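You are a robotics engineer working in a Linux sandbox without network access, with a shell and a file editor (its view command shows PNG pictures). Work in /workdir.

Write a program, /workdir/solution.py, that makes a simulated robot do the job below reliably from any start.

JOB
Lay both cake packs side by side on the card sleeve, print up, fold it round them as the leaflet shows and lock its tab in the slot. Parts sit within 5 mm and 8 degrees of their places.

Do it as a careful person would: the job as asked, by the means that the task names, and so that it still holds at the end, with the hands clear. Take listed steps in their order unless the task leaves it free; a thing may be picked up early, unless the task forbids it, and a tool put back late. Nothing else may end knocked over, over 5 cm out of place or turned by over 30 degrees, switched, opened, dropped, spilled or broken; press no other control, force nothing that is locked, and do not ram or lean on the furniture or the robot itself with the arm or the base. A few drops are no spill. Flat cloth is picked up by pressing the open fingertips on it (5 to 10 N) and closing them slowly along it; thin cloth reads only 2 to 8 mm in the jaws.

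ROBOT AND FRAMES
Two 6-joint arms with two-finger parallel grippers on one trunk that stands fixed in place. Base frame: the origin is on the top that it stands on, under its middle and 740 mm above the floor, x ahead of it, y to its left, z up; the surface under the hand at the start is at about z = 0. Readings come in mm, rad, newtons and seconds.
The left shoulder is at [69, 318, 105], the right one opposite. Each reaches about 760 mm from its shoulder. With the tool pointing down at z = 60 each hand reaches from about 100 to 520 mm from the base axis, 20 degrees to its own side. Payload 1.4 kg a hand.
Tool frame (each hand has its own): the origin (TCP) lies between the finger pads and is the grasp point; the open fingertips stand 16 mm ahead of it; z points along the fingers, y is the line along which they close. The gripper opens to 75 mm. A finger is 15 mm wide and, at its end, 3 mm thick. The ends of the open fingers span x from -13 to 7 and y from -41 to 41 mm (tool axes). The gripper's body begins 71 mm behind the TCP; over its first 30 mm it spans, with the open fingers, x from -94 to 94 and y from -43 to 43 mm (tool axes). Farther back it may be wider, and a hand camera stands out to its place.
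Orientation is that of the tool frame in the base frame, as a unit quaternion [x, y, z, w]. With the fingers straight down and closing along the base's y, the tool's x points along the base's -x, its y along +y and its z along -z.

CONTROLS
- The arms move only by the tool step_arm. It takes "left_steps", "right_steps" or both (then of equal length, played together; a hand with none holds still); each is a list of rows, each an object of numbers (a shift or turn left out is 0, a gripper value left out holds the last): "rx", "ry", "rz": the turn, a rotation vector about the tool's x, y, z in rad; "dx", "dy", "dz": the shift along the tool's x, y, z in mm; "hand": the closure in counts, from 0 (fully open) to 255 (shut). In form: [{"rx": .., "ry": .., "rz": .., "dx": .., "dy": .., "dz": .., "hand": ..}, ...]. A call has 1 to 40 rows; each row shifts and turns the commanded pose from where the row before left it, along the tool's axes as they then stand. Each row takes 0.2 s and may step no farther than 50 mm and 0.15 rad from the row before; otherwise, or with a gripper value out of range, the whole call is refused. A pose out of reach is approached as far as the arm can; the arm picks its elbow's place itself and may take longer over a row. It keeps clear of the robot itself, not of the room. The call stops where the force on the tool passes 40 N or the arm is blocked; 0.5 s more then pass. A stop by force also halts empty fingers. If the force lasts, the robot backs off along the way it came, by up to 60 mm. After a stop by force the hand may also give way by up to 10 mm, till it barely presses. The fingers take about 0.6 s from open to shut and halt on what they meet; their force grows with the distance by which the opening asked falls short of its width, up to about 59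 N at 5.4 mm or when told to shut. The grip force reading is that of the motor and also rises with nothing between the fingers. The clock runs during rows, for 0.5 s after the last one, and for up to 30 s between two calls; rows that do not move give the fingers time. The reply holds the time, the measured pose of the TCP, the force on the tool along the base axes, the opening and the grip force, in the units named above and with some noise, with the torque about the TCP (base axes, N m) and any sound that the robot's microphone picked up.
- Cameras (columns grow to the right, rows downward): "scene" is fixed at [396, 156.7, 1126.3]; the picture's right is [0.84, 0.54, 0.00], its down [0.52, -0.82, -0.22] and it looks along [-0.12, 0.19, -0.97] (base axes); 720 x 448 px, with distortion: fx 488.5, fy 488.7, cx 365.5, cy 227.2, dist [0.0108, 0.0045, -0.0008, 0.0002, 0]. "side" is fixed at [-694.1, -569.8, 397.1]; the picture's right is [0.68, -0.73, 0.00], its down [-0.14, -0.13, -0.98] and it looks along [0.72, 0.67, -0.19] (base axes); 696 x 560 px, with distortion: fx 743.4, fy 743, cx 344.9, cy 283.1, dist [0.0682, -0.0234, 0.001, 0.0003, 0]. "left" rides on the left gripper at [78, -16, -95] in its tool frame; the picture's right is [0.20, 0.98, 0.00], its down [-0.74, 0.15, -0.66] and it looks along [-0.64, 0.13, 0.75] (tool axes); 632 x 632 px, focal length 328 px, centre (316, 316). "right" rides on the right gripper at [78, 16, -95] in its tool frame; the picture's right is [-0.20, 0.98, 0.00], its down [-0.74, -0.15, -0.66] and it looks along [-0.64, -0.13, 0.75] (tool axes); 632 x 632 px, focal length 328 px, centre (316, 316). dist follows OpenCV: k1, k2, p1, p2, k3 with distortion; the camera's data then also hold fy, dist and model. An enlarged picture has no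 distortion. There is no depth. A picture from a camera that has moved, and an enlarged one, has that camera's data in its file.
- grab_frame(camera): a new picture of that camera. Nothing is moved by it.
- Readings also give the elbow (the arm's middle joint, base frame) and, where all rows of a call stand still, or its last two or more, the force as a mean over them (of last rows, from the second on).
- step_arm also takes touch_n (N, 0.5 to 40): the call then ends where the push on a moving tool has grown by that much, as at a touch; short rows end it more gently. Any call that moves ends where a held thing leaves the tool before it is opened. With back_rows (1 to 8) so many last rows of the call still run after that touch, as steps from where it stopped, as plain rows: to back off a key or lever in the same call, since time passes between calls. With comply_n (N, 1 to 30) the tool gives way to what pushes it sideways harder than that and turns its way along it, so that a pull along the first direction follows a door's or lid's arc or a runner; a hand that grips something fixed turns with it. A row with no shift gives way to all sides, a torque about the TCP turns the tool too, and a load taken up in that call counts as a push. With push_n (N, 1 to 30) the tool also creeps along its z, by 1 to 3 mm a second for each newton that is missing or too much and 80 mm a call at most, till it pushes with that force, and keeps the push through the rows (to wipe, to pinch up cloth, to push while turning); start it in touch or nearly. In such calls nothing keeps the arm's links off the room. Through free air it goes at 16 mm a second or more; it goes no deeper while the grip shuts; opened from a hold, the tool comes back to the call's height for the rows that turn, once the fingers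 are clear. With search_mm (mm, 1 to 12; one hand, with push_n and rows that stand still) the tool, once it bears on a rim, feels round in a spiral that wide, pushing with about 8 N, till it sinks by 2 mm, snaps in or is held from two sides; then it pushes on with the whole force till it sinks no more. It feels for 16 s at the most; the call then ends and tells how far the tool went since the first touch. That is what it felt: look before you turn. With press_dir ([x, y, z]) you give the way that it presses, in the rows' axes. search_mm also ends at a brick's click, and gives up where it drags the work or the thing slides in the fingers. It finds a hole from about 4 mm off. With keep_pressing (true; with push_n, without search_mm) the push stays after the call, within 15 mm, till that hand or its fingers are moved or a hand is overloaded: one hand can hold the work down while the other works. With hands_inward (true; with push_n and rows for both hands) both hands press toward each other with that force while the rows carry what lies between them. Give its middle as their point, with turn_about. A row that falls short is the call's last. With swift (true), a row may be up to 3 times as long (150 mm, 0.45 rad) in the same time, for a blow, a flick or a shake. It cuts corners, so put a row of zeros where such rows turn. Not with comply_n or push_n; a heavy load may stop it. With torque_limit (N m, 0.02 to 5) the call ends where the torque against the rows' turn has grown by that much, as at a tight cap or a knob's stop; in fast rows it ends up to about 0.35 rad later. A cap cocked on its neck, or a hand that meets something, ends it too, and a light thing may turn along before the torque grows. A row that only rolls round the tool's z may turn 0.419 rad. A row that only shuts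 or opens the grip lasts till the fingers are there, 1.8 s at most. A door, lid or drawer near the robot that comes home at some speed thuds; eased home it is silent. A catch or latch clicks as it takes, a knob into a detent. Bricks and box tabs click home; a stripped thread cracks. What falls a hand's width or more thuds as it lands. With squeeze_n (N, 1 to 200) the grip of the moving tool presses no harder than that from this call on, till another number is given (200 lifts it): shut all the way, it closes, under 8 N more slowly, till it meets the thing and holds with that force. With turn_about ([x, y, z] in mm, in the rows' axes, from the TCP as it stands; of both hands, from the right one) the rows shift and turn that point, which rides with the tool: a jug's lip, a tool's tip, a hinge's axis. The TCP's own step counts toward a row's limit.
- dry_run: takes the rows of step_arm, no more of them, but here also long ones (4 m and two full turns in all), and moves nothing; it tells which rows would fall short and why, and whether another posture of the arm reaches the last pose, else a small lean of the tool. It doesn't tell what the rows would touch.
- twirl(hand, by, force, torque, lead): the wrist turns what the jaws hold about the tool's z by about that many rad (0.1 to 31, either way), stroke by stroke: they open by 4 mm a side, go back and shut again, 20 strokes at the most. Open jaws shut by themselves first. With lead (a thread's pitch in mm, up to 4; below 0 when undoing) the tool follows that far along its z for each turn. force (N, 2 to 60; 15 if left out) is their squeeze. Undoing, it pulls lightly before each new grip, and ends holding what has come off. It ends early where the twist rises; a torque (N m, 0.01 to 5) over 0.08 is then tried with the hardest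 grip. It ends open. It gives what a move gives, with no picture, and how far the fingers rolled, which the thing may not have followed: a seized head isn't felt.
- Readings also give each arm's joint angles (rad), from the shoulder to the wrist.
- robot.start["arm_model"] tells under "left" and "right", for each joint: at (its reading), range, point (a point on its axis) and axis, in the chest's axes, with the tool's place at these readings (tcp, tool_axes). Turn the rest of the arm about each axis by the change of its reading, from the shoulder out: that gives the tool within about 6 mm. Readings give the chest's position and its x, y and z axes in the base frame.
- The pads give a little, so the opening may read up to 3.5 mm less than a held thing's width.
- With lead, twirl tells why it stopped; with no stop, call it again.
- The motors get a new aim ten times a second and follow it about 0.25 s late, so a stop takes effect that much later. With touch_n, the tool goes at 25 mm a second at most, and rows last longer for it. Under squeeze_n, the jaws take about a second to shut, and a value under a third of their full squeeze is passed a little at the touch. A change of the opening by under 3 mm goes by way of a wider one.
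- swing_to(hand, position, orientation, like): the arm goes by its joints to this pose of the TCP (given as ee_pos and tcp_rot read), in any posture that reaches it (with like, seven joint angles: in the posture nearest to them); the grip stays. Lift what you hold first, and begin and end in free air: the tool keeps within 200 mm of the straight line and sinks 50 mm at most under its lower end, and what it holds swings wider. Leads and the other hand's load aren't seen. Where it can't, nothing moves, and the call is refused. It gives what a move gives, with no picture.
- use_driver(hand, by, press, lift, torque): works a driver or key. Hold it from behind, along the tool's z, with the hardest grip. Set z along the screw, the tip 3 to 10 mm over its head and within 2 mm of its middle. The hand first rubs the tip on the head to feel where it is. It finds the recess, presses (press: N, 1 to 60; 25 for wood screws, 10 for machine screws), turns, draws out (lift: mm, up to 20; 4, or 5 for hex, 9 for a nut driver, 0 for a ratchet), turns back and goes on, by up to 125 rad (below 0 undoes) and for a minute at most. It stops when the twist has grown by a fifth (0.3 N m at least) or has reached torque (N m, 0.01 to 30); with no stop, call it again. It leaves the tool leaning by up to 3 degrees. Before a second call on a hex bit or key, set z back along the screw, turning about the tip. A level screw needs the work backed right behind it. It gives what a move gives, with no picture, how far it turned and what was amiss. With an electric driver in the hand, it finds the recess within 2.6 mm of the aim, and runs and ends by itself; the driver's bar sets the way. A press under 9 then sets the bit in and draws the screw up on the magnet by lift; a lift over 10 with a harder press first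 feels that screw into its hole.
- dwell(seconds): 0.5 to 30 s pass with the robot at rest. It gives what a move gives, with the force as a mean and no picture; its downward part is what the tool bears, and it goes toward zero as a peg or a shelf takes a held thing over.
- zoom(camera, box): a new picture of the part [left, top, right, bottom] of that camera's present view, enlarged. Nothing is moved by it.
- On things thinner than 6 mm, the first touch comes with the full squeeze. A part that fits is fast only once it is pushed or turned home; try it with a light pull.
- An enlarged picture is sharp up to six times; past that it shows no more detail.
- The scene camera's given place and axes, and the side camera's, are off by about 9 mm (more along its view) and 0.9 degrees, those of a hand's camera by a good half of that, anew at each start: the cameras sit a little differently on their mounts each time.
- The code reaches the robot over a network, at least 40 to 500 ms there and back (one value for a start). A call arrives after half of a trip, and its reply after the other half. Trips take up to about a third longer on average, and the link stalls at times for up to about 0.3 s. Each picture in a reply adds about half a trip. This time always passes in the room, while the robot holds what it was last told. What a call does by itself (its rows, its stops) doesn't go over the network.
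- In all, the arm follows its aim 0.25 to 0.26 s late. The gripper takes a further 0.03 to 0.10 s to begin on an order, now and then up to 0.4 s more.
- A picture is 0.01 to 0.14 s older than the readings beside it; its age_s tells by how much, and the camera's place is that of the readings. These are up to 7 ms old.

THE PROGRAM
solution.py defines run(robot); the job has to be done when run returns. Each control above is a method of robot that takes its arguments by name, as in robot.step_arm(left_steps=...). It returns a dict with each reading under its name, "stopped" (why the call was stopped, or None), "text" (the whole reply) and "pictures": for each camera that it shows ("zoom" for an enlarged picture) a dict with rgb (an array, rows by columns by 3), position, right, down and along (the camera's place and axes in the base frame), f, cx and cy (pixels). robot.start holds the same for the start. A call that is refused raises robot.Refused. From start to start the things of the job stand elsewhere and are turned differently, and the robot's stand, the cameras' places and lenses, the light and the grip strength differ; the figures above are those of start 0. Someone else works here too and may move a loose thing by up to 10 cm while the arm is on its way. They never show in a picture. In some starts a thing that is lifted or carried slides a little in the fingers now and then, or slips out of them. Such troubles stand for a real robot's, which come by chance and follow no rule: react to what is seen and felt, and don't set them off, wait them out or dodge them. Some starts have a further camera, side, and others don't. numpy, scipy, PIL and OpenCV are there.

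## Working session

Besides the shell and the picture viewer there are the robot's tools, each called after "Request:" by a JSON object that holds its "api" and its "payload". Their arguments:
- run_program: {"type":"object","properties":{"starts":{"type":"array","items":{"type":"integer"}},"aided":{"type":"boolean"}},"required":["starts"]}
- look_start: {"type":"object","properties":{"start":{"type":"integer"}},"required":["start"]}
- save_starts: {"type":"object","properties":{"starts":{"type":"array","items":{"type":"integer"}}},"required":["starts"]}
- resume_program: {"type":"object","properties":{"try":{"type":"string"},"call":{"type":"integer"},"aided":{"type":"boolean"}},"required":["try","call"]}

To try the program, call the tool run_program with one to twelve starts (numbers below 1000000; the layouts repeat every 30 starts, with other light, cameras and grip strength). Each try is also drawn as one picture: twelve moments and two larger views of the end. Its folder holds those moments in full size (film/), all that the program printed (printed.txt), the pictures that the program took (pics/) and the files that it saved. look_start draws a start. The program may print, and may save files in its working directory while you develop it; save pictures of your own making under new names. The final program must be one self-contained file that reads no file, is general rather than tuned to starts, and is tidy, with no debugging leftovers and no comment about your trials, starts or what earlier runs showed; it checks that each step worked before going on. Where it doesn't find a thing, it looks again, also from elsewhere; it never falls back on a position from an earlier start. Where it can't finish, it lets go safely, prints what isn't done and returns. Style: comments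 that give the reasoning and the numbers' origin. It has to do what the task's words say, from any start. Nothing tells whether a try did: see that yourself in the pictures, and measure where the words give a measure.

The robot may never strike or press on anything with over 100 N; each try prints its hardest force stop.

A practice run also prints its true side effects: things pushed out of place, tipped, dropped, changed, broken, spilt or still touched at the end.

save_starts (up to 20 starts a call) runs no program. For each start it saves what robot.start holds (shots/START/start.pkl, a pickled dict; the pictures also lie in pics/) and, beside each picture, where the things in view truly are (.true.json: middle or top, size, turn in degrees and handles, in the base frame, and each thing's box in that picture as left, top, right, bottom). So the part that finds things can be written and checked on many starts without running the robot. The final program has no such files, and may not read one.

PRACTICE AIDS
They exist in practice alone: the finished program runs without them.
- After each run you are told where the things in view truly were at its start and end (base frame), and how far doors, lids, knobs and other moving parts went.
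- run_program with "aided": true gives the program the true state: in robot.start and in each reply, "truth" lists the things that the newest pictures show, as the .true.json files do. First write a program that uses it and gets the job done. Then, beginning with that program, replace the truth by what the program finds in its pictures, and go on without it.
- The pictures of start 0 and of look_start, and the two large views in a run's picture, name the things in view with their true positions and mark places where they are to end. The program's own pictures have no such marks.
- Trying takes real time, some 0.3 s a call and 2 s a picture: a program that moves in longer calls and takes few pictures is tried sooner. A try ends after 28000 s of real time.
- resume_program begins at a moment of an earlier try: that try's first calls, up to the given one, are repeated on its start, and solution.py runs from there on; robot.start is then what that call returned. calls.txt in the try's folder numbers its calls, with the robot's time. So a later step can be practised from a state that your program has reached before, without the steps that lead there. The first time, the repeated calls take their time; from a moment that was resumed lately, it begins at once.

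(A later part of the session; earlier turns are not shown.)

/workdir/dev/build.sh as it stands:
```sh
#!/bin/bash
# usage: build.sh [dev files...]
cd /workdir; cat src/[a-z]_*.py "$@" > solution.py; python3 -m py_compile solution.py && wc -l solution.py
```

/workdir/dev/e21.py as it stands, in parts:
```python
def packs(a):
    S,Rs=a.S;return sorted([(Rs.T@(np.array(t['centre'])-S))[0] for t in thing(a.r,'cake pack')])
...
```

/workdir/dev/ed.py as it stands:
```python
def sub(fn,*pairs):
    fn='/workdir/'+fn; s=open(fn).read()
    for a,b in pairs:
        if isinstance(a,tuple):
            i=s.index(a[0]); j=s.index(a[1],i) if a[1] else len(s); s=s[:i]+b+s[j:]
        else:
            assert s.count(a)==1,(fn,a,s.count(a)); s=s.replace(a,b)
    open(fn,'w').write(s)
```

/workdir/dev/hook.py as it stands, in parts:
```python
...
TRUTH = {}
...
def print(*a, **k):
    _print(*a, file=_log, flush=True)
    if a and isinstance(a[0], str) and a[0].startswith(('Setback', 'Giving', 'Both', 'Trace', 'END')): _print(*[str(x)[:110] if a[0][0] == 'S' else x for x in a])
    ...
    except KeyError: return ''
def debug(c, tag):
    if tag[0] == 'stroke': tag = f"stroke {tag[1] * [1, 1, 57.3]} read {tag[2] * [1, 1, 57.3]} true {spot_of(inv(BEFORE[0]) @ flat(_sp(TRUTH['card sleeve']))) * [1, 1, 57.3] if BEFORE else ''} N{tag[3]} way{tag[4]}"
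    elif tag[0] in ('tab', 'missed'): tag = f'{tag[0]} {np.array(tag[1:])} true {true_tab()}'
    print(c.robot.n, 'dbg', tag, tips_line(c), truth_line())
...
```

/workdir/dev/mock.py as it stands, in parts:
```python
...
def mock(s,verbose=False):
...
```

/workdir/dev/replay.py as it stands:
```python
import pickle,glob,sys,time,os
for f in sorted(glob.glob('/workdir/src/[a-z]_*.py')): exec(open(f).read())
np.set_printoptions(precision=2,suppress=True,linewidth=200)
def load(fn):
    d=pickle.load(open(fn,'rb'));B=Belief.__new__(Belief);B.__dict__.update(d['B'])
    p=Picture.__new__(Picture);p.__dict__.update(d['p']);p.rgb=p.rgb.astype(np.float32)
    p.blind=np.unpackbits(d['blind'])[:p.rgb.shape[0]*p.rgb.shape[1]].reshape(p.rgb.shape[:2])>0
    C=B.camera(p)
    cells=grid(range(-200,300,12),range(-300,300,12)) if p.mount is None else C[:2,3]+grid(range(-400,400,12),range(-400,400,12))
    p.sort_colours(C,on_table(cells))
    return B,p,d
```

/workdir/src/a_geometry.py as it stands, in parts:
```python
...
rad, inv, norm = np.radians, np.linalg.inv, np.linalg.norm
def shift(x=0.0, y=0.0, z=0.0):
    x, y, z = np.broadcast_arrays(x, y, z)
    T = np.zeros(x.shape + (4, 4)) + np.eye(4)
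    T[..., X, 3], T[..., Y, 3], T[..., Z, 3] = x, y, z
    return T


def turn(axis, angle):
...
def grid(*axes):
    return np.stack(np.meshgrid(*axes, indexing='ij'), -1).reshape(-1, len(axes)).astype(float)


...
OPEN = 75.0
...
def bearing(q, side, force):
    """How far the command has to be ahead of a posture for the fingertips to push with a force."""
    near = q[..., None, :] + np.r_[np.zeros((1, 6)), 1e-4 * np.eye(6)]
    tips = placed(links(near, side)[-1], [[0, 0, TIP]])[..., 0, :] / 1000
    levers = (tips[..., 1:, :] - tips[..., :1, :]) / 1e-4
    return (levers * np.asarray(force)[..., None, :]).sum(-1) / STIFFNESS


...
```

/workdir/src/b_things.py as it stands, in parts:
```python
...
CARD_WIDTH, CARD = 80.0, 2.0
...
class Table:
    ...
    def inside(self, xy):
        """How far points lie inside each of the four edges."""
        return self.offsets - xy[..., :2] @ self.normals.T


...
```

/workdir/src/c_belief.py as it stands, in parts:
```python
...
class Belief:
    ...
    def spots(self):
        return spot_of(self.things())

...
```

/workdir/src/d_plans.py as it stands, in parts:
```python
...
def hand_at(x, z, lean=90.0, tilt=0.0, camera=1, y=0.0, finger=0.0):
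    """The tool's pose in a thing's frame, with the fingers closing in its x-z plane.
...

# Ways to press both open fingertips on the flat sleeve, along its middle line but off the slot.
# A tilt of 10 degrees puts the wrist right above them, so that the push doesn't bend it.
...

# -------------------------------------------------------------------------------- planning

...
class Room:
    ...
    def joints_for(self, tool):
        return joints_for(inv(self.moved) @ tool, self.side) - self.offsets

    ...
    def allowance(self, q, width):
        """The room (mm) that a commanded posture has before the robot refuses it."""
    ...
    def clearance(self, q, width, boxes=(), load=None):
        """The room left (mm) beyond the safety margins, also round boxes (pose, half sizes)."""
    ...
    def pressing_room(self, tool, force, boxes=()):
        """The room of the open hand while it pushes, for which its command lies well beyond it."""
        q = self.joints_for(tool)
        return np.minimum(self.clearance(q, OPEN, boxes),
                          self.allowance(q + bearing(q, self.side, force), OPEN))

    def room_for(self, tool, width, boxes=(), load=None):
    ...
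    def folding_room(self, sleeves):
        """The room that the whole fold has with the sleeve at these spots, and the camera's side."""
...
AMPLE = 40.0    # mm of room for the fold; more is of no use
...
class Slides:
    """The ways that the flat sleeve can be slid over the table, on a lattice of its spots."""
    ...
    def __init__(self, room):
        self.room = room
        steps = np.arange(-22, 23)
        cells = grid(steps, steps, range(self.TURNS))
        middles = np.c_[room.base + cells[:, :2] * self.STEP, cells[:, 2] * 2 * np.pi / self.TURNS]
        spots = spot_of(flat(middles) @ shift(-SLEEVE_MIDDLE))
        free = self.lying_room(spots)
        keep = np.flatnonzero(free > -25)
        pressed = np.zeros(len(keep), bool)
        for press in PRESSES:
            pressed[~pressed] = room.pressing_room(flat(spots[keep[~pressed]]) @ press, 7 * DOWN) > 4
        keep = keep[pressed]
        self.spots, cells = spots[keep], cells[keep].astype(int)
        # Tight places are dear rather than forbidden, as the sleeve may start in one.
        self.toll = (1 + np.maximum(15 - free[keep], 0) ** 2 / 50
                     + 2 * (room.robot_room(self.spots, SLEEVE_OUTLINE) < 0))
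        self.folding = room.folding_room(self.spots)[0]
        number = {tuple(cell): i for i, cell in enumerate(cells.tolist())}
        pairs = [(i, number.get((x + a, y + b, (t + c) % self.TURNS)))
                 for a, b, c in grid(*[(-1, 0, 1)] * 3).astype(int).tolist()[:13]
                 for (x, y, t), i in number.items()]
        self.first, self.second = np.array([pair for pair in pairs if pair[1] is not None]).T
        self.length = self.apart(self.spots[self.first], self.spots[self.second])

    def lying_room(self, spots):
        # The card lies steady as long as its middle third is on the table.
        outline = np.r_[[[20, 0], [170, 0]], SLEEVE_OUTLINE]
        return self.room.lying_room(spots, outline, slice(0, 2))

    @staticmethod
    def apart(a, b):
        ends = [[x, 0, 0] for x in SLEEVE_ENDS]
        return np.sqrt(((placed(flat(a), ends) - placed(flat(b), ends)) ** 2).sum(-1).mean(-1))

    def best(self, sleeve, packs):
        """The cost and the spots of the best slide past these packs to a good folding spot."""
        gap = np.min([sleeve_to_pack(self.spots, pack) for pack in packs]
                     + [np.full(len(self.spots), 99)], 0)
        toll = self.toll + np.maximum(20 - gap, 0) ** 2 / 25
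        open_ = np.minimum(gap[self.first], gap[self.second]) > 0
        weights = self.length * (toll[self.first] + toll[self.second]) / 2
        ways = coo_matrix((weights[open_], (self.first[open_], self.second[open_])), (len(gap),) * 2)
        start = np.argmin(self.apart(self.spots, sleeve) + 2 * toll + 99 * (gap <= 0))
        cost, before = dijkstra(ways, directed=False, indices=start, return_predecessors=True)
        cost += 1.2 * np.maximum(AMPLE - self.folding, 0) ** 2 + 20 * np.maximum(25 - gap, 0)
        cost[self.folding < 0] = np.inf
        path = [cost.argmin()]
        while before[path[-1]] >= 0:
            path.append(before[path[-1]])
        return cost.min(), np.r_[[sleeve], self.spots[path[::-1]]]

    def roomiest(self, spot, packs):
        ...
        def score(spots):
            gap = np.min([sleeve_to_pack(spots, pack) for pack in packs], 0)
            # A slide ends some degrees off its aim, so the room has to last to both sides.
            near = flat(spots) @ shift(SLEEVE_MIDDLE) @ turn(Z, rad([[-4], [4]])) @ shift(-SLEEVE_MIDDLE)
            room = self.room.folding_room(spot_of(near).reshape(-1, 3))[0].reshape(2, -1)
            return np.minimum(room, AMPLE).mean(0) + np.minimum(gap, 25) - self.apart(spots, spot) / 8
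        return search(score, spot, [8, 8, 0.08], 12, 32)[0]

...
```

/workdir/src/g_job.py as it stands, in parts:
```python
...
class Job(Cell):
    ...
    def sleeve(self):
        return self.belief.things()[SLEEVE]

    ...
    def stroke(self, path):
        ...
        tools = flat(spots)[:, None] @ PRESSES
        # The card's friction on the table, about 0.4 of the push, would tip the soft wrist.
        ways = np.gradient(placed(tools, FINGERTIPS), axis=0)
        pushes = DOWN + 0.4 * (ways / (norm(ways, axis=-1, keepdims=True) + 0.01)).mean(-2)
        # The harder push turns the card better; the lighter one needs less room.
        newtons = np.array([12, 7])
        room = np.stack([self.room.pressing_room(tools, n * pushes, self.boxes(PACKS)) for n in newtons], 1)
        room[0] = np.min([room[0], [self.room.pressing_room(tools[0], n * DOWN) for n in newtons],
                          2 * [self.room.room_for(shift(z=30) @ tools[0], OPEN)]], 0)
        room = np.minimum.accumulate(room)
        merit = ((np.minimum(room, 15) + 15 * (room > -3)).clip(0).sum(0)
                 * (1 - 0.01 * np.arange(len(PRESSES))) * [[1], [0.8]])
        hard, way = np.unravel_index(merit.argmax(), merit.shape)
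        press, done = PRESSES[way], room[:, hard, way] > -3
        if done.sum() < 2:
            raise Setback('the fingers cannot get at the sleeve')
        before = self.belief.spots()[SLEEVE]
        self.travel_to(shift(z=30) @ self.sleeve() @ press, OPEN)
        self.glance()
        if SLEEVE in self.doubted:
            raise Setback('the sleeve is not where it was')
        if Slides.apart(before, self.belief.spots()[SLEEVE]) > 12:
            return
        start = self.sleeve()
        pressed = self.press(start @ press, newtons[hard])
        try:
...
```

```bash
cd /workdir; cat > /tmp/e3.py <<'E'
exec(open('/workdir/dev/ed.py').read())
sub('src/d_plans.py',
(('# Ways to press both open fingertips','# -------------------------------------------------------------------------------- planning'),
'''def presses(places, yaws, tilts):
    """Ways to press both fingertips on the flat sleeve's middle line, the handiest first."""
    # A tilt of 10 degrees puts the wrist right above them, so that the push doesn't bend it.
    tilt, x, yaw = grid(tilts, places, yaws).T
    return shift(x) @ turn(Z, rad(yaw)) @ hand_at(0, CARD, 90, tilt)


# Opened so far, they stay on the 80 mm card at any yaw, and between the slot and the tab wall.
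PRESS_WIDTH = 62.0
PRESSES = presses([95, 60, 130, 30, 165, 0], range(0, 360, 30), [10, 24, -6, 38])


'''),
('''        """The room of the open hand while it pushes, for which its command lies well beyond it."""
        q = self.joints_for(tool)
        return np.minimum(self.clearance(q, OPEN, boxes),
                          self.allowance(q + bearing(q, self.side, force), OPEN))
''','''        """The room of the hand while it pushes, for which its command lies well beyond it."""
        q = self.joints_for(tool)
        room = self.clearance(q, PRESS_WIDTH, boxes)
        q, force, live = q[room > -10], np.broadcast_to(force, room.shape + (3,))[room > -10], room > -10
        room[live] = np.minimum(room[live], self.allowance(q + bearing(q, self.side, force), PRESS_WIDTH))
        return room
'''),
('        for press in PRESSES:\n','        for press in presses([95, 0, 165], range(0, 360, 90), [10, 30]):\n'),
)
sub('src/g_job.py',
('shift(z=30) @ tools[0], OPEN)','shift(z=30) @ tools[0], PRESS_WIDTH)'),
('(1 - 0.01 * np.arange(len(PRESSES)))','np.linspace(1, 0.7, len(PRESSES))'),
('self.sleeve() @ press, OPEN)','self.sleeve() @ press, PRESS_WIDTH)'),
)
E
python3 /tmp/e3.py;  (python3 dev/mock.py 1 5 8 10 > /tmp/m1.txt 2>&1 &  python3 dev/mock.py 6 19 21 25 > /tmp/m2.txt 2>&1; wait); cat /tmp/m1.txt /tmp/m2.txt
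```

```text
1 ok park 157/3 156/-0 87/-35 23/-34 58/-24 lay lay | end [441. 544.] 132.0 room [19.] cam [1.] guard -2 bring_sleeve 34s
5 ok park 144/1 90/22 148/-0 143/-31 lay lay | end [ 177. -635.] -166.0 room [42.] cam [1.] guard 22 bring_sleeve 43s
8 ok park 142/2 141/-21 87/-34 35/-34 24/-33 lay lay | end [437. 496.] 134.0 room [41.] cam [1.] guard -2 bring_sleeve 35s
10 ok park 153/1 158/-2 97/-34 6/-34 68/-34 lay lay | end [431. 548.] 137.0 room [35.] cam [1.] guard -2 lay_packs 40s
6 FAIL bring_sleeve: the sleeve does not get to a place with room for folding park 157/-19 74/-35 79/-35 153/-1 53/1 0/0 0/-0 0/0 0/-0 0/0 0/-0 0/-0 0/0 0/-0 0/0 0/-0 0/0 0/-0 0/-0 0/0 0/-0 | end [303. 167.] 61.0 room [-1.] cam [1.] guard 16 bring_sleeve 59s
19 ok park park 131/5 158/0 154/0 73/34 21/34 29/20 lay lay | end [ 161. -590.] -168.0 room [45.] cam [1.] guard -2 bring_sleeve 47s
21 ok park 152/2 127/0 157/-1 22/-35 19/-34 41/-34 lay lay | end [147. 598.] 167.0 room [20.] cam [1.] guard -2 bring_sleeve 43s
25 ok park park 117/27 144/-6 53/-34 1/-34 49/-34 lay lay | end [349. 413.] 111.0 room [13.] cam [1.] guard 20 bring_sleeve 42s
```

```bash
cd /workdir; cat > /tmp/e4.py <<'E'
exec(open('/workdir/dev/ed.py').read())
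sub('src/d_plans.py',
('''        cost += 1.2 * np.maximum(AMPLE - self.folding, 0) ** 2 + 20 * np.maximum(25 - gap, 0)
''','''        cost += self.cramp(self.folding, gap)
'''),
('''    def best(self, sleeve, packs):''','''    @staticmethod
    def cramp(room, gap):
        """How many mm of sliding it is worth to avoid a spot with this room and gap to the packs."""
        return (1.2 * np.maximum(AMPLE - room, 0) ** 2 + 20 * np.maximum(15 - room, 0) ** 2
                + 20 * np.maximum(25 - gap, 0))

    def best(self, sleeve, packs):'''),
('rad([[-4], [4]])','rad([[-4], [0], [4]])'),
('''.reshape(2, -1)
            return np.minimum(room, AMPLE).mean(0) + np.minimum(gap, 25) - self.apart(spots, spot) / 8
''','''.reshape(3, -1)
            return -self.cramp(room.clip(-5), gap).mean(0) - 2 * self.apart(spots, spot)
'''))
E
python3 /tmp/e4.py;  (python3 dev/mock.py 6 12 15 27 > /tmp/m1.txt 2>&1 &  python3 dev/mock.py 1 21 25 20 > /tmp/m2.txt 2>&1; wait); cat /tmp/m1.txt /tmp/m2.txt
```

```text
6 ok park 157/-19 74/-35 79/-35 156/-2 25/-4 lay lay | end [289. 146.] 55.0 room [1.] cam [1.] guard 9 lock 36s
12 ok park park 135/20 106/-26 3/-34 14/-35 53/-15 lay lay | end [361. 457.] 115.0 room [14.] cam [1.] guard 22 lay_packs 40s
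15 ok park 145/-7 72/-35 102/-20 lay park lay lay | end [432. 540.] 140.0 room [18.] cam [1.] guard 16 bring_sleeve 43s
27 ok 99/32 lay lay | end [297. 146.] 57.0 room [19.] cam [1.] guard 19 lock 21s
1 ok park 157/3 156/-0 87/-35 23/-34 61/-24 lay lay | end [440. 549.] 132.0 room [23.] cam [1.] guard -2 bring_sleeve 35s
21 ok park 152/2 127/0 157/-1 22/-35 19/-34 36/-32 lay lay | end [148. 603.] 168.0 room [25.] cam [1.] guard -2 bring_sleeve 38s
25 ok park park 117/27 144/-6 53/-34 1/-34 59/-34 lay lay | end [348. 424.] 111.0 room [25.] cam [1.] guard 20 bring_sleeve 45s
20 ok park 47/-34 108/-20 104/-4 lay lay | end [371. 467.] 116.0 room [33.] cam [1.] guard 39 bring_sleeve 28s
```

```bash
cd /workdir; cat > /tmp/t.py <<'E'
__name__='x'
exec(open('/workdir/dev/mock.py').read())
_p=Slides.plan
def plan(S,sleeve,packs):
    o=''
    for away in ([], [0], [1], [0, 1]):
        cost, path = S.best(sleeve, [packs[i] for i in (0, 1) if i not in away])
        o+=f' | {away} {cost:.0f} {path[-1]*[1,1,57.3]} r{S.room.folding_room(path[-1:])[0]}'
    r=_p(S,sleeve,packs); print(sleeve*[1,1,57.3],o,r[1]); return r
Slides.plan=plan
job=mock(6)
R=job.room; print('edges',R.table.inside(R.base),R.table.normals*100,R.leaflet*[1,1,57.3]); S=job.slides
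for i in np.argsort(-S.folding)[:6]: print(S.spots[i]*[1,1,57.3],S.folding[i].round())
E
python3 /tmp/t.py
```

```text
[128. 173. 151.]  | [] inf [-251.  -32.  105.] r[-48.] | [0] inf [-251.  -32.  105.] r[-48.] | [1] 5608 [300. 169.  60.] r[3.] | [0, 1] 5503 [300. 169.  60.] r[3.] [(1, array([537., 333.,   1.]))]
[128. 173. 151.]  | [] 5608 [300. 169.  60.] r[3.] | [0] 5503 [300. 169.  60.] r[3.] | [1] 5608 [300. 169.  60.] r[3.] | [0, 1] 5503 [300. 169.  60.] r[3.] []
[124.  16. 132.]  | [] 5361 [300. 169.  60.] r[3.] | [0] 5341 [300. 169.  60.] r[3.] | [1] 5361 [300. 169.  60.] r[3.] | [0, 1] 5341 [300. 169.  60.] r[3.] []
[131. -58.  97.]  | [] 5113 [300. 169.  60.] r[3.] | [0] 5093 [300. 169.  60.] r[3.] | [1] 5113 [300. 169.  60.] r[3.] | [0, 1] 5093 [300. 169.  60.] r[3.] []
[169.  11.  62.]  | [] 4955 [300. 169.  60.] r[3.] | [0] 4953 [300. 169.  60.] r[3.] | [1] 4955 [300. 169.  60.] r[3.] | [0, 1] 4953 [300. 169.  60.] r[3.] []
[268. 132.  59.]  | [] 4789 [300. 169.  60.] r[3.] | [0] 4789 [300. 169.  60.] r[3.] | [1] 4789 [300. 169.  60.] r[3.] | [0, 1] 4789 [300. 169.  60.] r[3.] []
[289. 146.  55.]  | [] 4764 [300. 169.  60.] r[3.] | [0] 4764 [300. 169.  60.] r[3.] | [1] 4764 [300. 169.  60.] r[3.] | [0, 1] 4764 [300. 169.  60.] r[3.] []
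6 ok park 157/-19 74/-35 79/-35 156/-2 25/-4 lay lay | end [289. 146.] 55.0 room [1.] cam [1.] guard 9 lock 35s
edges [739.  -6. 453. 670.] [[ 91.  41.]
 [-41.  91.]
 [-91. -41.]
 [ 41. -91.]] [ 353.   85. -129.]
[300. 169.  60.] 3.0
[323. 232.  75.] 3.0
[323. 208.  75.] -2.0
[347. 256.  75.] -2.0
[347. 232.  75.] -5.0
[371. 256.  75.] -7.0
```

View /workdir/shots/6/pics/000_scene.png

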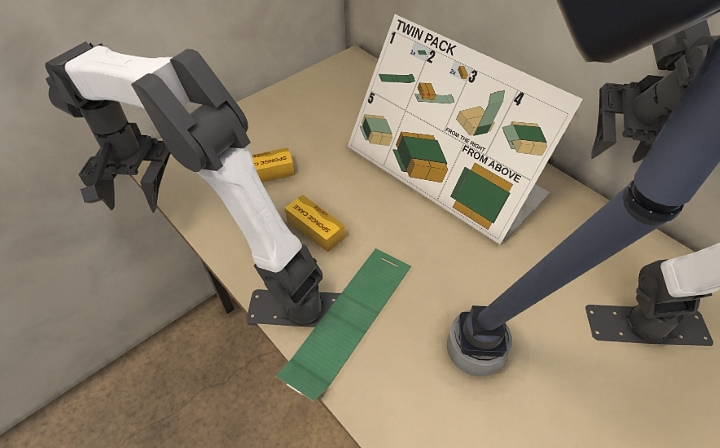

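```bash
cd /workdir; python3 - <<'E'
exec(open('/workdir/dev/ed.py').read())
sub('dev/hook.py',("def debug(c, tag):\n","def debug(c, tag):\n    if tag[0] in ('astride', 'pinched', 'creased') and tag[1] != 62 and TRUTH: c.robot.grab_frame(camera=c.arm.name)\n"))
E
dev/build.sh dev/hook.py
```

```text
2112 solution.py
```

Request:
{"api": "run_program", "payload": {"starts": [0,1,4,6,7,8,9,10,11,12], "aided": true}}

```text
start 0: the program ran to its end; ended at 284 s after 134 calls; force stops 0; side effects: none; picture: runs/042_start0/film.png
truly, at the start (base frame, mm): card sleeve middle [189.0, 221.0, 1.0], turned 62.0 degrees; cake pack middle [286.0, 492.0, 20.0], turned 146.0 degrees; cake pack middle [434.0, 553.0, 20.0], turned -165.0 degrees; card sleeve tab wall middle [297.0, 425.0, 8.0], turned to 20.0 degrees (shut 90.0, open 0.0); card sleeve top panel middle [263.0, 360.0, 1.0], turned to -0.0 degrees (shut 90.0, open 0.0); twin pack leaflet middle [430.0, 24.0, 133.0], turned -122.0 degrees; card sleeve side wall middle [228.0, 294.0, 1.0], turned to -0.0 degrees (shut 90.0, open 0.0)
truly, at the end (base frame, mm): card sleeve middle [358.0, 376.0, 1.0], turned 103.0 degrees; cake pack middle [349.0, 410.0, 22.0], turned -167.0 degrees; cake pack middle [361.0, 361.0, 22.0], turned -167.0 degrees; twin pack leaflet middle [430.0, 24.0, 133.0], turned -122.0 degrees; card sleeve tab wall middle [368.0, 334.0, 23.0], turned to 84.5 degrees (shut 90.0, open 0.0); card sleeve top panel middle [356.0, 388.0, 44.0], turned to 96.8 degrees (shut 90.0, open 0.0); card sleeve side wall middle [344.0, 438.0, 23.0], turned to 83.0 degrees (shut 90.0, open 0.0)
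truly, parts that move: card sleeve tab wall turns from 90 (shut) to 0 (open) degrees: 20 at the start, 20 to 140.9 on the way, 84.5 at the end; card sleeve top panel turns from 90 (shut) to 0 (open) degrees: -0 at the start, -0.1 to 96.8 on the way, 96.8 at the end; card sleeve side wall turns from 90 (shut) to 0 (open) degrees: -0 at the start, -0 to 90.1 on the way, 83 at the end
Both packs are in the sleeve, and its tab is locked.
END 134 calls 406s T[358 376 103] f[83, 97, 84] P(35.2,1.1,22/90) P(-15.3,0.5,22/90) | B[351 378 103] f[82 97 83] P(34.9,1.3,22/90) P(-14.9,0.4,22/90)

start 1: the program ran to its end; ended at 429 s after 221 calls; force stops 0; side effects: none; picture: runs/042_start1/film.png
truly, at the start (base frame, mm): card sleeve middle [219.0, 256.0, 1.0], turned -138.0 degrees; cake pack middle [213.0, 436.0, 20.0], turned -75.0 degrees; cake pack middle [415.0, 560.0, 20.0], turned 161.0 degrees; twin pack leaflet middle [342.0, 113.0, 133.0], turned -143.0 degrees; card sleeve side wall middle [158.0, 201.0, 1.0], turned to -0.0 degrees (shut 90.0, open 0.0)
truly, at the end (base frame, mm): card sleeve middle [457.0, 551.0, 1.0], turned 133.0 degrees; cake pack middle [472.0, 538.0, 22.0], turned -138.0 degrees; cake pack middle [438.0, 575.0, 22.0], turned -138.0 degrees; card sleeve tab wall middle [489.0, 517.0, 23.0], turned to 90.7 degrees (shut 90.0, open 0.0); card sleeve top panel middle [453.0, 556.0, 44.0], turned to 89.3 degrees (shut 90.0, open 0.0); card sleeve side wall middle [416.0, 595.0, 23.0], turned to 90.6 degrees (shut 90.0, open 0.0); twin pack leaflet middle [342.0, 113.0, 133.0], turned -143.0 degrees
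truly, parts that move: card sleeve side wall turns from 90 (shut) to 0 (open) degrees: -0 at the start, -0 to 101.3 on the way, 90.6 at the end; card sleeve top panel turns from 90 (shut) to 0 (open) degrees: -0 at the start, -0.1 to 89.3 on the way, 89.3 at the end; card sleeve tab wall turns from 90 (shut) to 0 (open) degrees: 20 at the start, 19.5 to 138.8 on the way, 90.7 at the end
Both packs are in the sleeve, and its tab is locked.
END 221 calls 603s T[457 551 133] f[91, 89, 91] P(-19.7,-2.1,22/89) P(30.5,-2.5,22/89) | B[450 548 133] f[90 89 91] P(30.5,-3.0,22/89) P(-20.4,-2.9,22/89)

start 4: the program ran to its end; ended at 431 s after 216 calls; force stops 0; side effects: none; picture: runs/042_start4/film.png
truly, at the start (base frame, mm): card sleeve middle [164.0, 120.0, 1.0], turned 137.0 degrees; cake pack middle [219.0, 402.0, 20.0], turned 127.0 degrees; cake pack middle [367.0, 496.0, 20.0], turned 102.0 degrees; twin pack leaflet middle [356.0, -5.0, 133.0], turned -129.0 degrees; card sleeve tab wall middle [-4.0, 278.0, 8.0], turned to 20.0 degrees (shut 90.0, open 0.0); card sleeve top panel middle [50.0, 228.0, 1.0], turned to -0.0 degrees (shut 90.0, open 0.0); card sleeve side wall middle [104.0, 176.0, 1.0], turned to -0.0 degrees (shut 90.0, open 0.0)
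truly, at the end (base frame, mm): card sleeve middle [402.0, 454.0, 1.0], turned 114.0 degrees; cake pack middle [409.0, 437.0, 22.0], turned -155.0 degrees; cake pack middle [389.0, 483.0, 22.0], turned 25.0 degrees; card sleeve tab wall middle [421.0, 412.0, 23.0], turned to 88.6 degrees (shut 90.0, open 0.0); card sleeve top panel middle [399.0, 461.0, 44.0], turned to 91.7 degrees (shut 90.0, open 0.0); card sleeve side wall middle [378.0, 510.0, 23.0], turned to 88.2 degrees (shut 90.0, open 0.0); twin pack leaflet middle [356.0, -5.0, 133.0], turned -129.0 degrees
truly, parts that move: card sleeve tab wall turns from 90 (shut) to 0 (open) degrees: 20 at the start, 19.8 to 139.9 on the way, 88.6 at the end; card sleeve top panel turns from 90 (shut) to 0 (open) degrees: -0 at the start, -0.4 to 91.7 on the way, 91.7 at the end; card sleeve side wall turns from 90 (shut) to 0 (open) degrees: -0 at the start, -0 to 98 on the way, 88.2 at the end
Both packs are in the sleeve, and its tab is locked.
END 216 calls 608s T[402 454 114] f[88, 92, 89] P(-18.4,0.5,22/91) P(31.8,0.1,22/91) | B[392 445 113] f[87 92 88] P(-18.3,0.3,22/91) P(32.4,-0.3,22/91)

start 6: the program ran to its end; ended at 574 s after 228 calls; force stops 0; side effects: none; picture: runs/042_start6/film.png
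truly, at the start (base frame, mm): card sleeve middle [128.0, 173.0, 1.0], turned 151.0 degrees; cake pack middle [243.0, 302.0, 20.0], turned 51.0 degrees; cake pack middle [396.0, 431.0, 20.0], turned 111.0 degrees; twin pack leaflet middle [428.0, 34.0, 133.0], turned -130.0 degrees; card sleeve top panel middle [-10.0, 249.0, 1.0], turned to -0.0 degrees (shut 90.0, open 0.0); card sleeve tab wall middle [-75.0, 285.0, 8.0], turned to 20.0 degrees (shut 90.0, open 0.0); card sleeve side wall middle [55.0, 213.0, 1.0], turned to -0.0 degrees (shut 90.0, open 0.0)
truly, at the end (base frame, mm): card sleeve middle [412.0, 414.0, 1.0], turned 108.0 degrees; cake pack middle [399.0, 449.0, 22.0], turned 19.0 degrees; cake pack middle [75.0, 162.0, 20.0], turned 23.0 degrees; twin pack leaflet middle [428.0, 34.0, 133.0], turned -130.0 degrees; card sleeve side wall middle [386.0, 492.0, 1.0], turned to 0.0 degrees (shut 90.0, open 0.0)
truly, parts that move: card sleeve top panel turns from 90 (shut) to 0 (open) degrees: -0 at the start, -0.1 to 0.2 on the way, 0 at the end; card sleeve tab wall turns from 90 (shut) to 0 (open) degrees: 20 at the start, 19.7 to 20 on the way, 19.7 at the end; card sleeve side wall turns from 90 (shut) to 0 (open) degrees: -0 at the start, -0.1 to 0.1 on the way, 0 at the end
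Setback: stopped in row 17 (left hand): the held thing left the tool; the commanded pose is now the measured one
Setback: left hand out of reach, approached as far as the arm can: row 1 (row 1: the arm would meet the robot's body; s
Setback: left hand out of reach, approached as far as the arm can: row 1 (row 1: the arm would meet the robot's body; s
Setback: a pack is out of reach
Setback: a pack is out of reach
Setback: a pack is out of reach
Setback: a pack is out of reach
Setback: a pack is out of reach
Setback: a pack is out of reach
Setback: a pack is out of reach
Giving up, as it kept going wrong. Not done: laying the packs on the sleeve, drawing the packs together, folding and locking, taking the hand away.
END 228 calls 724s T[412 414 108] f[0, 0, 20] P(37.3,1.5,22/91) P(-135.5,398.4,20/95) | B[392 409 109] f[ 0  0 19] P(36.4,1.2,22/90) P(-129.9,401.2,20/95)

start 7: the program ran to its end; ended at 2578 s after 1272 calls; force stops 0; side effects: none; picture: runs/042_start7/film.png
truly, at the start (base frame, mm): card sleeve middle [228.0, 298.0, 1.0], turned -139.0 degrees; cake pack middle [355.0, 376.0, 20.0], turned -132.0 degrees; cake pack middle [304.0, 477.0, 20.0], turned 171.0 degrees; card sleeve side wall middle [166.0, 244.0, 1.0], turned to -0.0 degrees (shut 90.0, open 0.0); card sleeve top panel middle [109.0, 194.0, 1.0], turned to -0.0 degrees (shut 90.0, open 0.0); twin pack leaflet middle [455.0, 112.0, 133.0], turned -140.0 degrees; card sleeve tab wall middle [54.0, 146.0, 8.0], turned to 20.0 degrees (shut 90.0, open 0.0)
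truly, at the end (base frame, mm): card sleeve middle [470.0, 519.0, 1.0], turned 131.0 degrees; cake pack middle [446.0, 544.0, 22.0], turned -139.0 degrees; cake pack middle [479.0, 507.0, 22.0], turned -139.0 degrees; card sleeve side wall middle [428.0, 567.0, 23.0], turned to 82.6 degrees (shut 90.0, open 0.0); card sleeve top panel middle [461.0, 529.0, 44.0], turned to 97.0 degrees (shut 90.0, open 0.0); card sleeve tab wall middle [499.0, 486.0, 24.0], turned to 82.5 degrees (shut 90.0, open 0.0); twin pack leaflet middle [455.0, 112.0, 133.0], turned -140.0 degrees
truly, parts that move: card sleeve side wall turns from 90 (shut) to 0 (open) degrees: -0 at the start, -0.2 to 93.1 on the way, 82.6 at the end; card sleeve top panel turns from 90 (shut) to 0 (open) degrees: -0 at the start, -0.2 to 97 on the way, 97 at the end; card sleeve tab wall turns from 90 (shut) to 0 (open) degrees: 20 at the start, 19.2 to 133.4 on the way, 82.5 at the end
Setback: the sleeve does not get to a place with room for folding
Setback: the sleeve does not get to a place with room for folding
Both packs are in the sleeve, and its tab is locked.
END 1272 calls 3374s T[470 519 131] f[83, 97, 82] P(34.6,1.7,22/90) P(-15.0,1.1,22/90) | B[465 525 131] f[82 97 83] P(-15.5,0.4,22/90) P(35.0,0.6,22/90)

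start 8: the program ran to its end; ended at 1404 s after 853 calls; force stops 0; side effects: none; picture: runs/042_start8/film.png
truly, at the start (base frame, mm): card sleeve middle [200.0, 241.0, 1.0], turned -107.0 degrees; cake pack middle [395.0, 307.0, 20.0], turned 55.0 degrees; cake pack middle [434.0, 450.0, 20.0], turned 152.0 degrees; card sleeve tab wall middle [132.0, 20.0, 8.0], turned to 20.0 degrees (shut 90.0, open 0.0); twin pack leaflet middle [438.0, 64.0, 133.0], turned -147.0 degrees; card sleeve side wall middle [176.0, 162.0, 1.0], turned to -0.0 degrees (shut 90.0, open 0.0); card sleeve top panel middle [153.0, 90.0, 1.0], turned to -0.0 degrees (shut 90.0, open 0.0)
truly, at the end (base frame, mm): card sleeve middle [447.0, 516.0, 1.0], turned 141.0 degrees; cake pack middle [421.0, 538.0, 22.0], turned 51.0 degrees; cake pack middle [460.0, 508.0, 22.0], turned -129.0 degrees; card sleeve tab wall middle [481.0, 488.0, 23.0], turned to 83.4 degrees (shut 90.0, open 0.0); card sleeve top panel middle [438.0, 524.0, 44.0], turned to 97.0 degrees (shut 90.0, open 0.0); card sleeve side wall middle [398.0, 556.0, 23.0], turned to 82.9 degrees (shut 90.0, open 0.0); twin pack leaflet middle [438.0, 64.0, 133.0], turned -147.0 degrees
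truly, parts that move: card sleeve tab wall turns from 90 (shut) to 0 (open) degrees: 20 at the start, 19.3 to 140.9 on the way, 83.4 at the end; card sleeve side wall turns from 90 (shut) to 0 (open) degrees: -0 at the start, -0.1 to 97.8 on the way, 82.9 at the end; card sleeve top panel turns from 90 (shut) to 0 (open) degrees: -0 at the start, -0.1 to 97 on the way, 97 at the end
Setback: the sleeve does not get to a place with room for folding
Setback: the card does not stay curled
Setback: the tab did not lock
Both packs are in the sleeve, and its tab is locked.
END 853 calls 1868s T[447 516 141] f[83, 97, 83] P(34.1,-0.7,22/90) P(-15.1,-2.0,22/90) | B[446 505 140] f[82 98 84] P(35.5,-1.1,22/90) P(-14.7,-2.2,22/90)

start 9: the program ran to its end; ended at 320 s after 154 calls; force stops 0; side effects: none; picture: runs/042_start9/film.png
truly, at the start (base frame, mm): card sleeve middle [246.0, 214.0, 1.0], turned 110.0 degrees; cake pack middle [336.0, 496.0, 20.0], turned -83.0 degrees; cake pack middle [422.0, 401.0, 20.0], turned 33.0 degrees; card sleeve tab wall middle [167.0, 431.0, 8.0], turned to 20.0 degrees (shut 90.0, open 0.0); card sleeve top panel middle [192.0, 362.0, 1.0], turned to -0.0 degrees (shut 90.0, open 0.0); card sleeve side wall middle [218.0, 292.0, 1.0], turned to -0.0 degrees (shut 90.0, open 0.0); twin pack leaflet middle [456.0, 87.0, 133.0], turned -135.0 degrees
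truly, at the end (base frame, mm): card sleeve middle [383.0, 420.0, 1.0], turned 113.0 degrees; cake pack middle [388.0, 402.0, 22.0], turned -158.0 degrees; cake pack middle [370.0, 448.0, 22.0], turned -158.0 degrees; twin pack leaflet middle [456.0, 87.0, 133.0], turned -135.0 degrees; card sleeve tab wall middle [401.0, 377.0, 23.0], turned to 88.1 degrees (shut 90.0, open 0.0); card sleeve top panel middle [380.0, 427.0, 44.0], turned to 91.6 degrees (shut 90.0, open 0.0); card sleeve side wall middle [359.0, 476.0, 23.0], turned to 88.3 degrees (shut 90.0, open 0.0)
truly, parts that move: card sleeve tab wall turns from 90 (shut) to 0 (open) degrees: 20 at the start, 19.9 to 139.1 on the way, 88.1 at the end; card sleeve top panel turns from 90 (shut) to 0 (open) degrees: -0 at the start, -0.1 to 91.6 on the way, 91.6 at the end; card sleeve side wall turns from 90 (shut) to 0 (open) degrees: -0 at the start, -0 to 99.5 on the way, 88.3 at the end
Both packs are in the sleeve, and its tab is locked.
END 154 calls 472s T[383 420 113] f[88, 92, 88] P(-18.5,2.4,22/89) P(30.9,1.0,22/89) | B[389 435 113] f[88 92 87] P(31.5,0.3,22/89) P(-19.0,1.9,22/89)

start 10: the program ran to its end; ended at 393 s after 203 calls; force stops 0; side effects: none; picture: runs/042_start10/film.png
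truly, at the start (base frame, mm): card sleeve middle [264.0, 242.0, 1.0], turned -121.0 degrees; cake pack middle [182.0, 392.0, 20.0], turned 175.0 degrees; cake pack middle [377.0, 577.0, 20.0], turned 57.0 degrees; twin pack leaflet middle [372.0, 39.0, 133.0], turned -122.0 degrees; card sleeve tab wall middle [145.0, 44.0, 8.0], turned to 20.0 degrees (shut 90.0, open 0.0); card sleeve top panel middle [183.0, 107.0, 1.0], turned to -0.0 degrees (shut 90.0, open 0.0)
truly, at the end (base frame, mm): card sleeve middle [455.0, 525.0, 1.0], turned 139.0 degrees; cake pack middle [467.0, 515.0, 22.0], turned -131.0 degrees; cake pack middle [430.0, 549.0, 22.0], turned 49.0 degrees; card sleeve tab wall middle [488.0, 497.0, 24.0], turned to 84.7 degrees (shut 90.0, open 0.0); card sleeve top panel middle [446.0, 533.0, 44.0], turned to 96.7 degrees (shut 90.0, open 0.0); card sleeve side wall middle [408.0, 567.0, 23.0], turned to 82.9 degrees (shut 90.0, open 0.0); twin pack leaflet middle [372.0, 39.0, 133.0], turned -122.0 degrees
truly, parts that move: card sleeve tab wall turns from 90 (shut) to 0 (open) degrees: 20 at the start, 19.7 to 138.4 on the way, 84.7 at the end; card sleeve top panel turns from 90 (shut) to 0 (open) degrees: -0 at the start, -0.1 to 96.7 on the way, 96.7 at the end; card sleeve side wall turns from 90 (shut) to 0 (open) degrees: -0 at the start, -0 to 92.2 on the way, 82.9 at the end
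Setback: stopped in row 3 (left hand): the held thing left the tool; the commanded pose is now the measured one
Both packs are in the sleeve, and its tab is locked.
END 203 calls 543s T[455 525 139] f[83, 97, 85] P(-15.6,-0.3,22/90) P(34.6,-1.7,22/90) | B[441 547 138] f[82 97 84] P(-15.1,-0.1,22/90) P(35.0,-1.6,22/90)

start 11: the program ran to its end; ended at 1187 s after 648 calls; force stops 0; side effects: none; picture: runs/042_start11/film.png
truly, at the start (base frame, mm): card sleeve middle [201.0, 391.0, 1.0], turned -87.0 degrees; cake pack middle [434.0, 418.0, 20.0], turned 125.0 degrees; cake pack middle [571.0, 410.0, 20.0], turned -53.0 degrees; card sleeve side wall middle [205.0, 309.0, 1.0], turned to -0.0 degrees (shut 90.0, open 0.0); twin pack leaflet middle [324.0, 27.0, 133.0], turned -130.0 degrees; card sleeve top panel middle [209.0, 233.0, 1.0], turned to -0.0 degrees (shut 90.0, open 0.0); card sleeve tab wall middle [212.0, 160.0, 8.0], turned to 20.0 degrees (shut 90.0, open 0.0)
truly, at the end (base frame, mm): card sleeve middle [437.0, 505.0, 1.0], turned 137.0 degrees; cake pack middle [448.0, 495.0, 22.0], turned -133.0 degrees; cake pack middle [411.0, 527.0, 22.0], turned 47.0 degrees; twin pack leaflet middle [324.0, 27.0, 133.0], turned -130.0 degrees; card sleeve side wall middle [391.0, 548.0, 23.0], turned to 82.9 degrees (shut 90.0, open 0.0); card sleeve top panel middle [428.0, 513.0, 44.0], turned to 96.9 degrees (shut 90.0, open 0.0); card sleeve tab wall middle [469.0, 475.0, 23.0], turned to 83.4 degrees (shut 90.0, open 0.0)
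truly, parts that move: card sleeve side wall turns from 90 (shut) to 0 (open) degrees: -0 at the start, -0.1 to 95.6 on the way, 82.9 at the end; card sleeve top panel turns from 90 (shut) to 0 (open) degrees: -0 at the start, -0.1 to 97.4 on the way, 96.9 at the end; card sleeve tab wall turns from 90 (shut) to 0 (open) degrees: 20 at the start, 19.4 to 138.7 on the way, 83.4 at the end
Setback: the sleeve does not get to a place with room for folding
Setback: the tab did not lock
Both packs are in the sleeve, and its tab is locked.
END 648 calls 1486s T[437 505 137] f[83, 97, 83] P(-14.9,-0.2,22/90) P(34.0,1.6,22/90) | B[438 507 137] f[82 97 84] P(35.2,0.8,22/90) P(-15.2,-0.7,22/90)

start 12: the program ran to its end; ended at 759 s after 273 calls; force stops 0; side effects: none; picture: runs/042_start12/film.png
truly, at the start (base frame, mm): card sleeve middle [225.0, 228.0, 1.0], turned -155.0 degrees; cake pack middle [374.0, 334.0, 20.0], turned -141.0 degrees; cake pack middle [353.0, 557.0, 20.0], turned -180.0 degrees; twin pack leaflet middle [422.0, 89.0, 133.0], turned -117.0 degrees; card sleeve side wall middle [150.0, 193.0, 1.0], turned to -0.0 degrees (shut 90.0, open 0.0); card sleeve top panel middle [82.0, 161.0, 1.0], turned to -0.0 degrees (shut 90.0, open 0.0)
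truly, at the end (base frame, mm): card sleeve middle [375.0, 461.0, 1.0], turned 119.0 degrees; cake pack middle [356.0, 490.0, 22.0], turned -151.0 degrees; cake pack middle [381.0, 447.0, 22.0], turned -151.0 degrees; twin pack leaflet middle [422.0, 89.0, 133.0], turned -117.0 degrees; card sleeve tab wall middle [396.0, 422.0, 23.0], turned to 81.7 degrees (shut 90.0, open 0.0); card sleeve top panel middle [369.0, 472.0, 44.0], turned to 97.0 degrees (shut 90.0, open 0.0); card sleeve side wall middle [344.0, 516.0, 23.0], turned to 82.9 degrees (shut 90.0, open 0.0)
truly, parts that move: card sleeve side wall turns from 90 (shut) to 0 (open) degrees: -0 at the start, -0 to 91.3 on the way, 82.9 at the end; card sleeve top panel turns from 90 (shut) to 0 (open) degrees: -0 at the start, -0.2 to 97 on the way, 97 at the end; card sleeve tab wall turns from 90 (shut) to 0 (open) degrees: 20 at the start, 19.6 to 138.9 on the way, 81.7 at the end
Setback: the arm finds no free way
Setback: the arm finds no free way
Both packs are in the sleeve, and its tab is locked.
END 273 calls 998s T[375 461 119] f[83, 97, 82] P(34.6,2.6,22/90) P(-15.2,1.5,22/90) | B[375 464 120] f[82 98 81] P(35.4,2.0,22/90) P(-15.4,0.7,22/90)
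```

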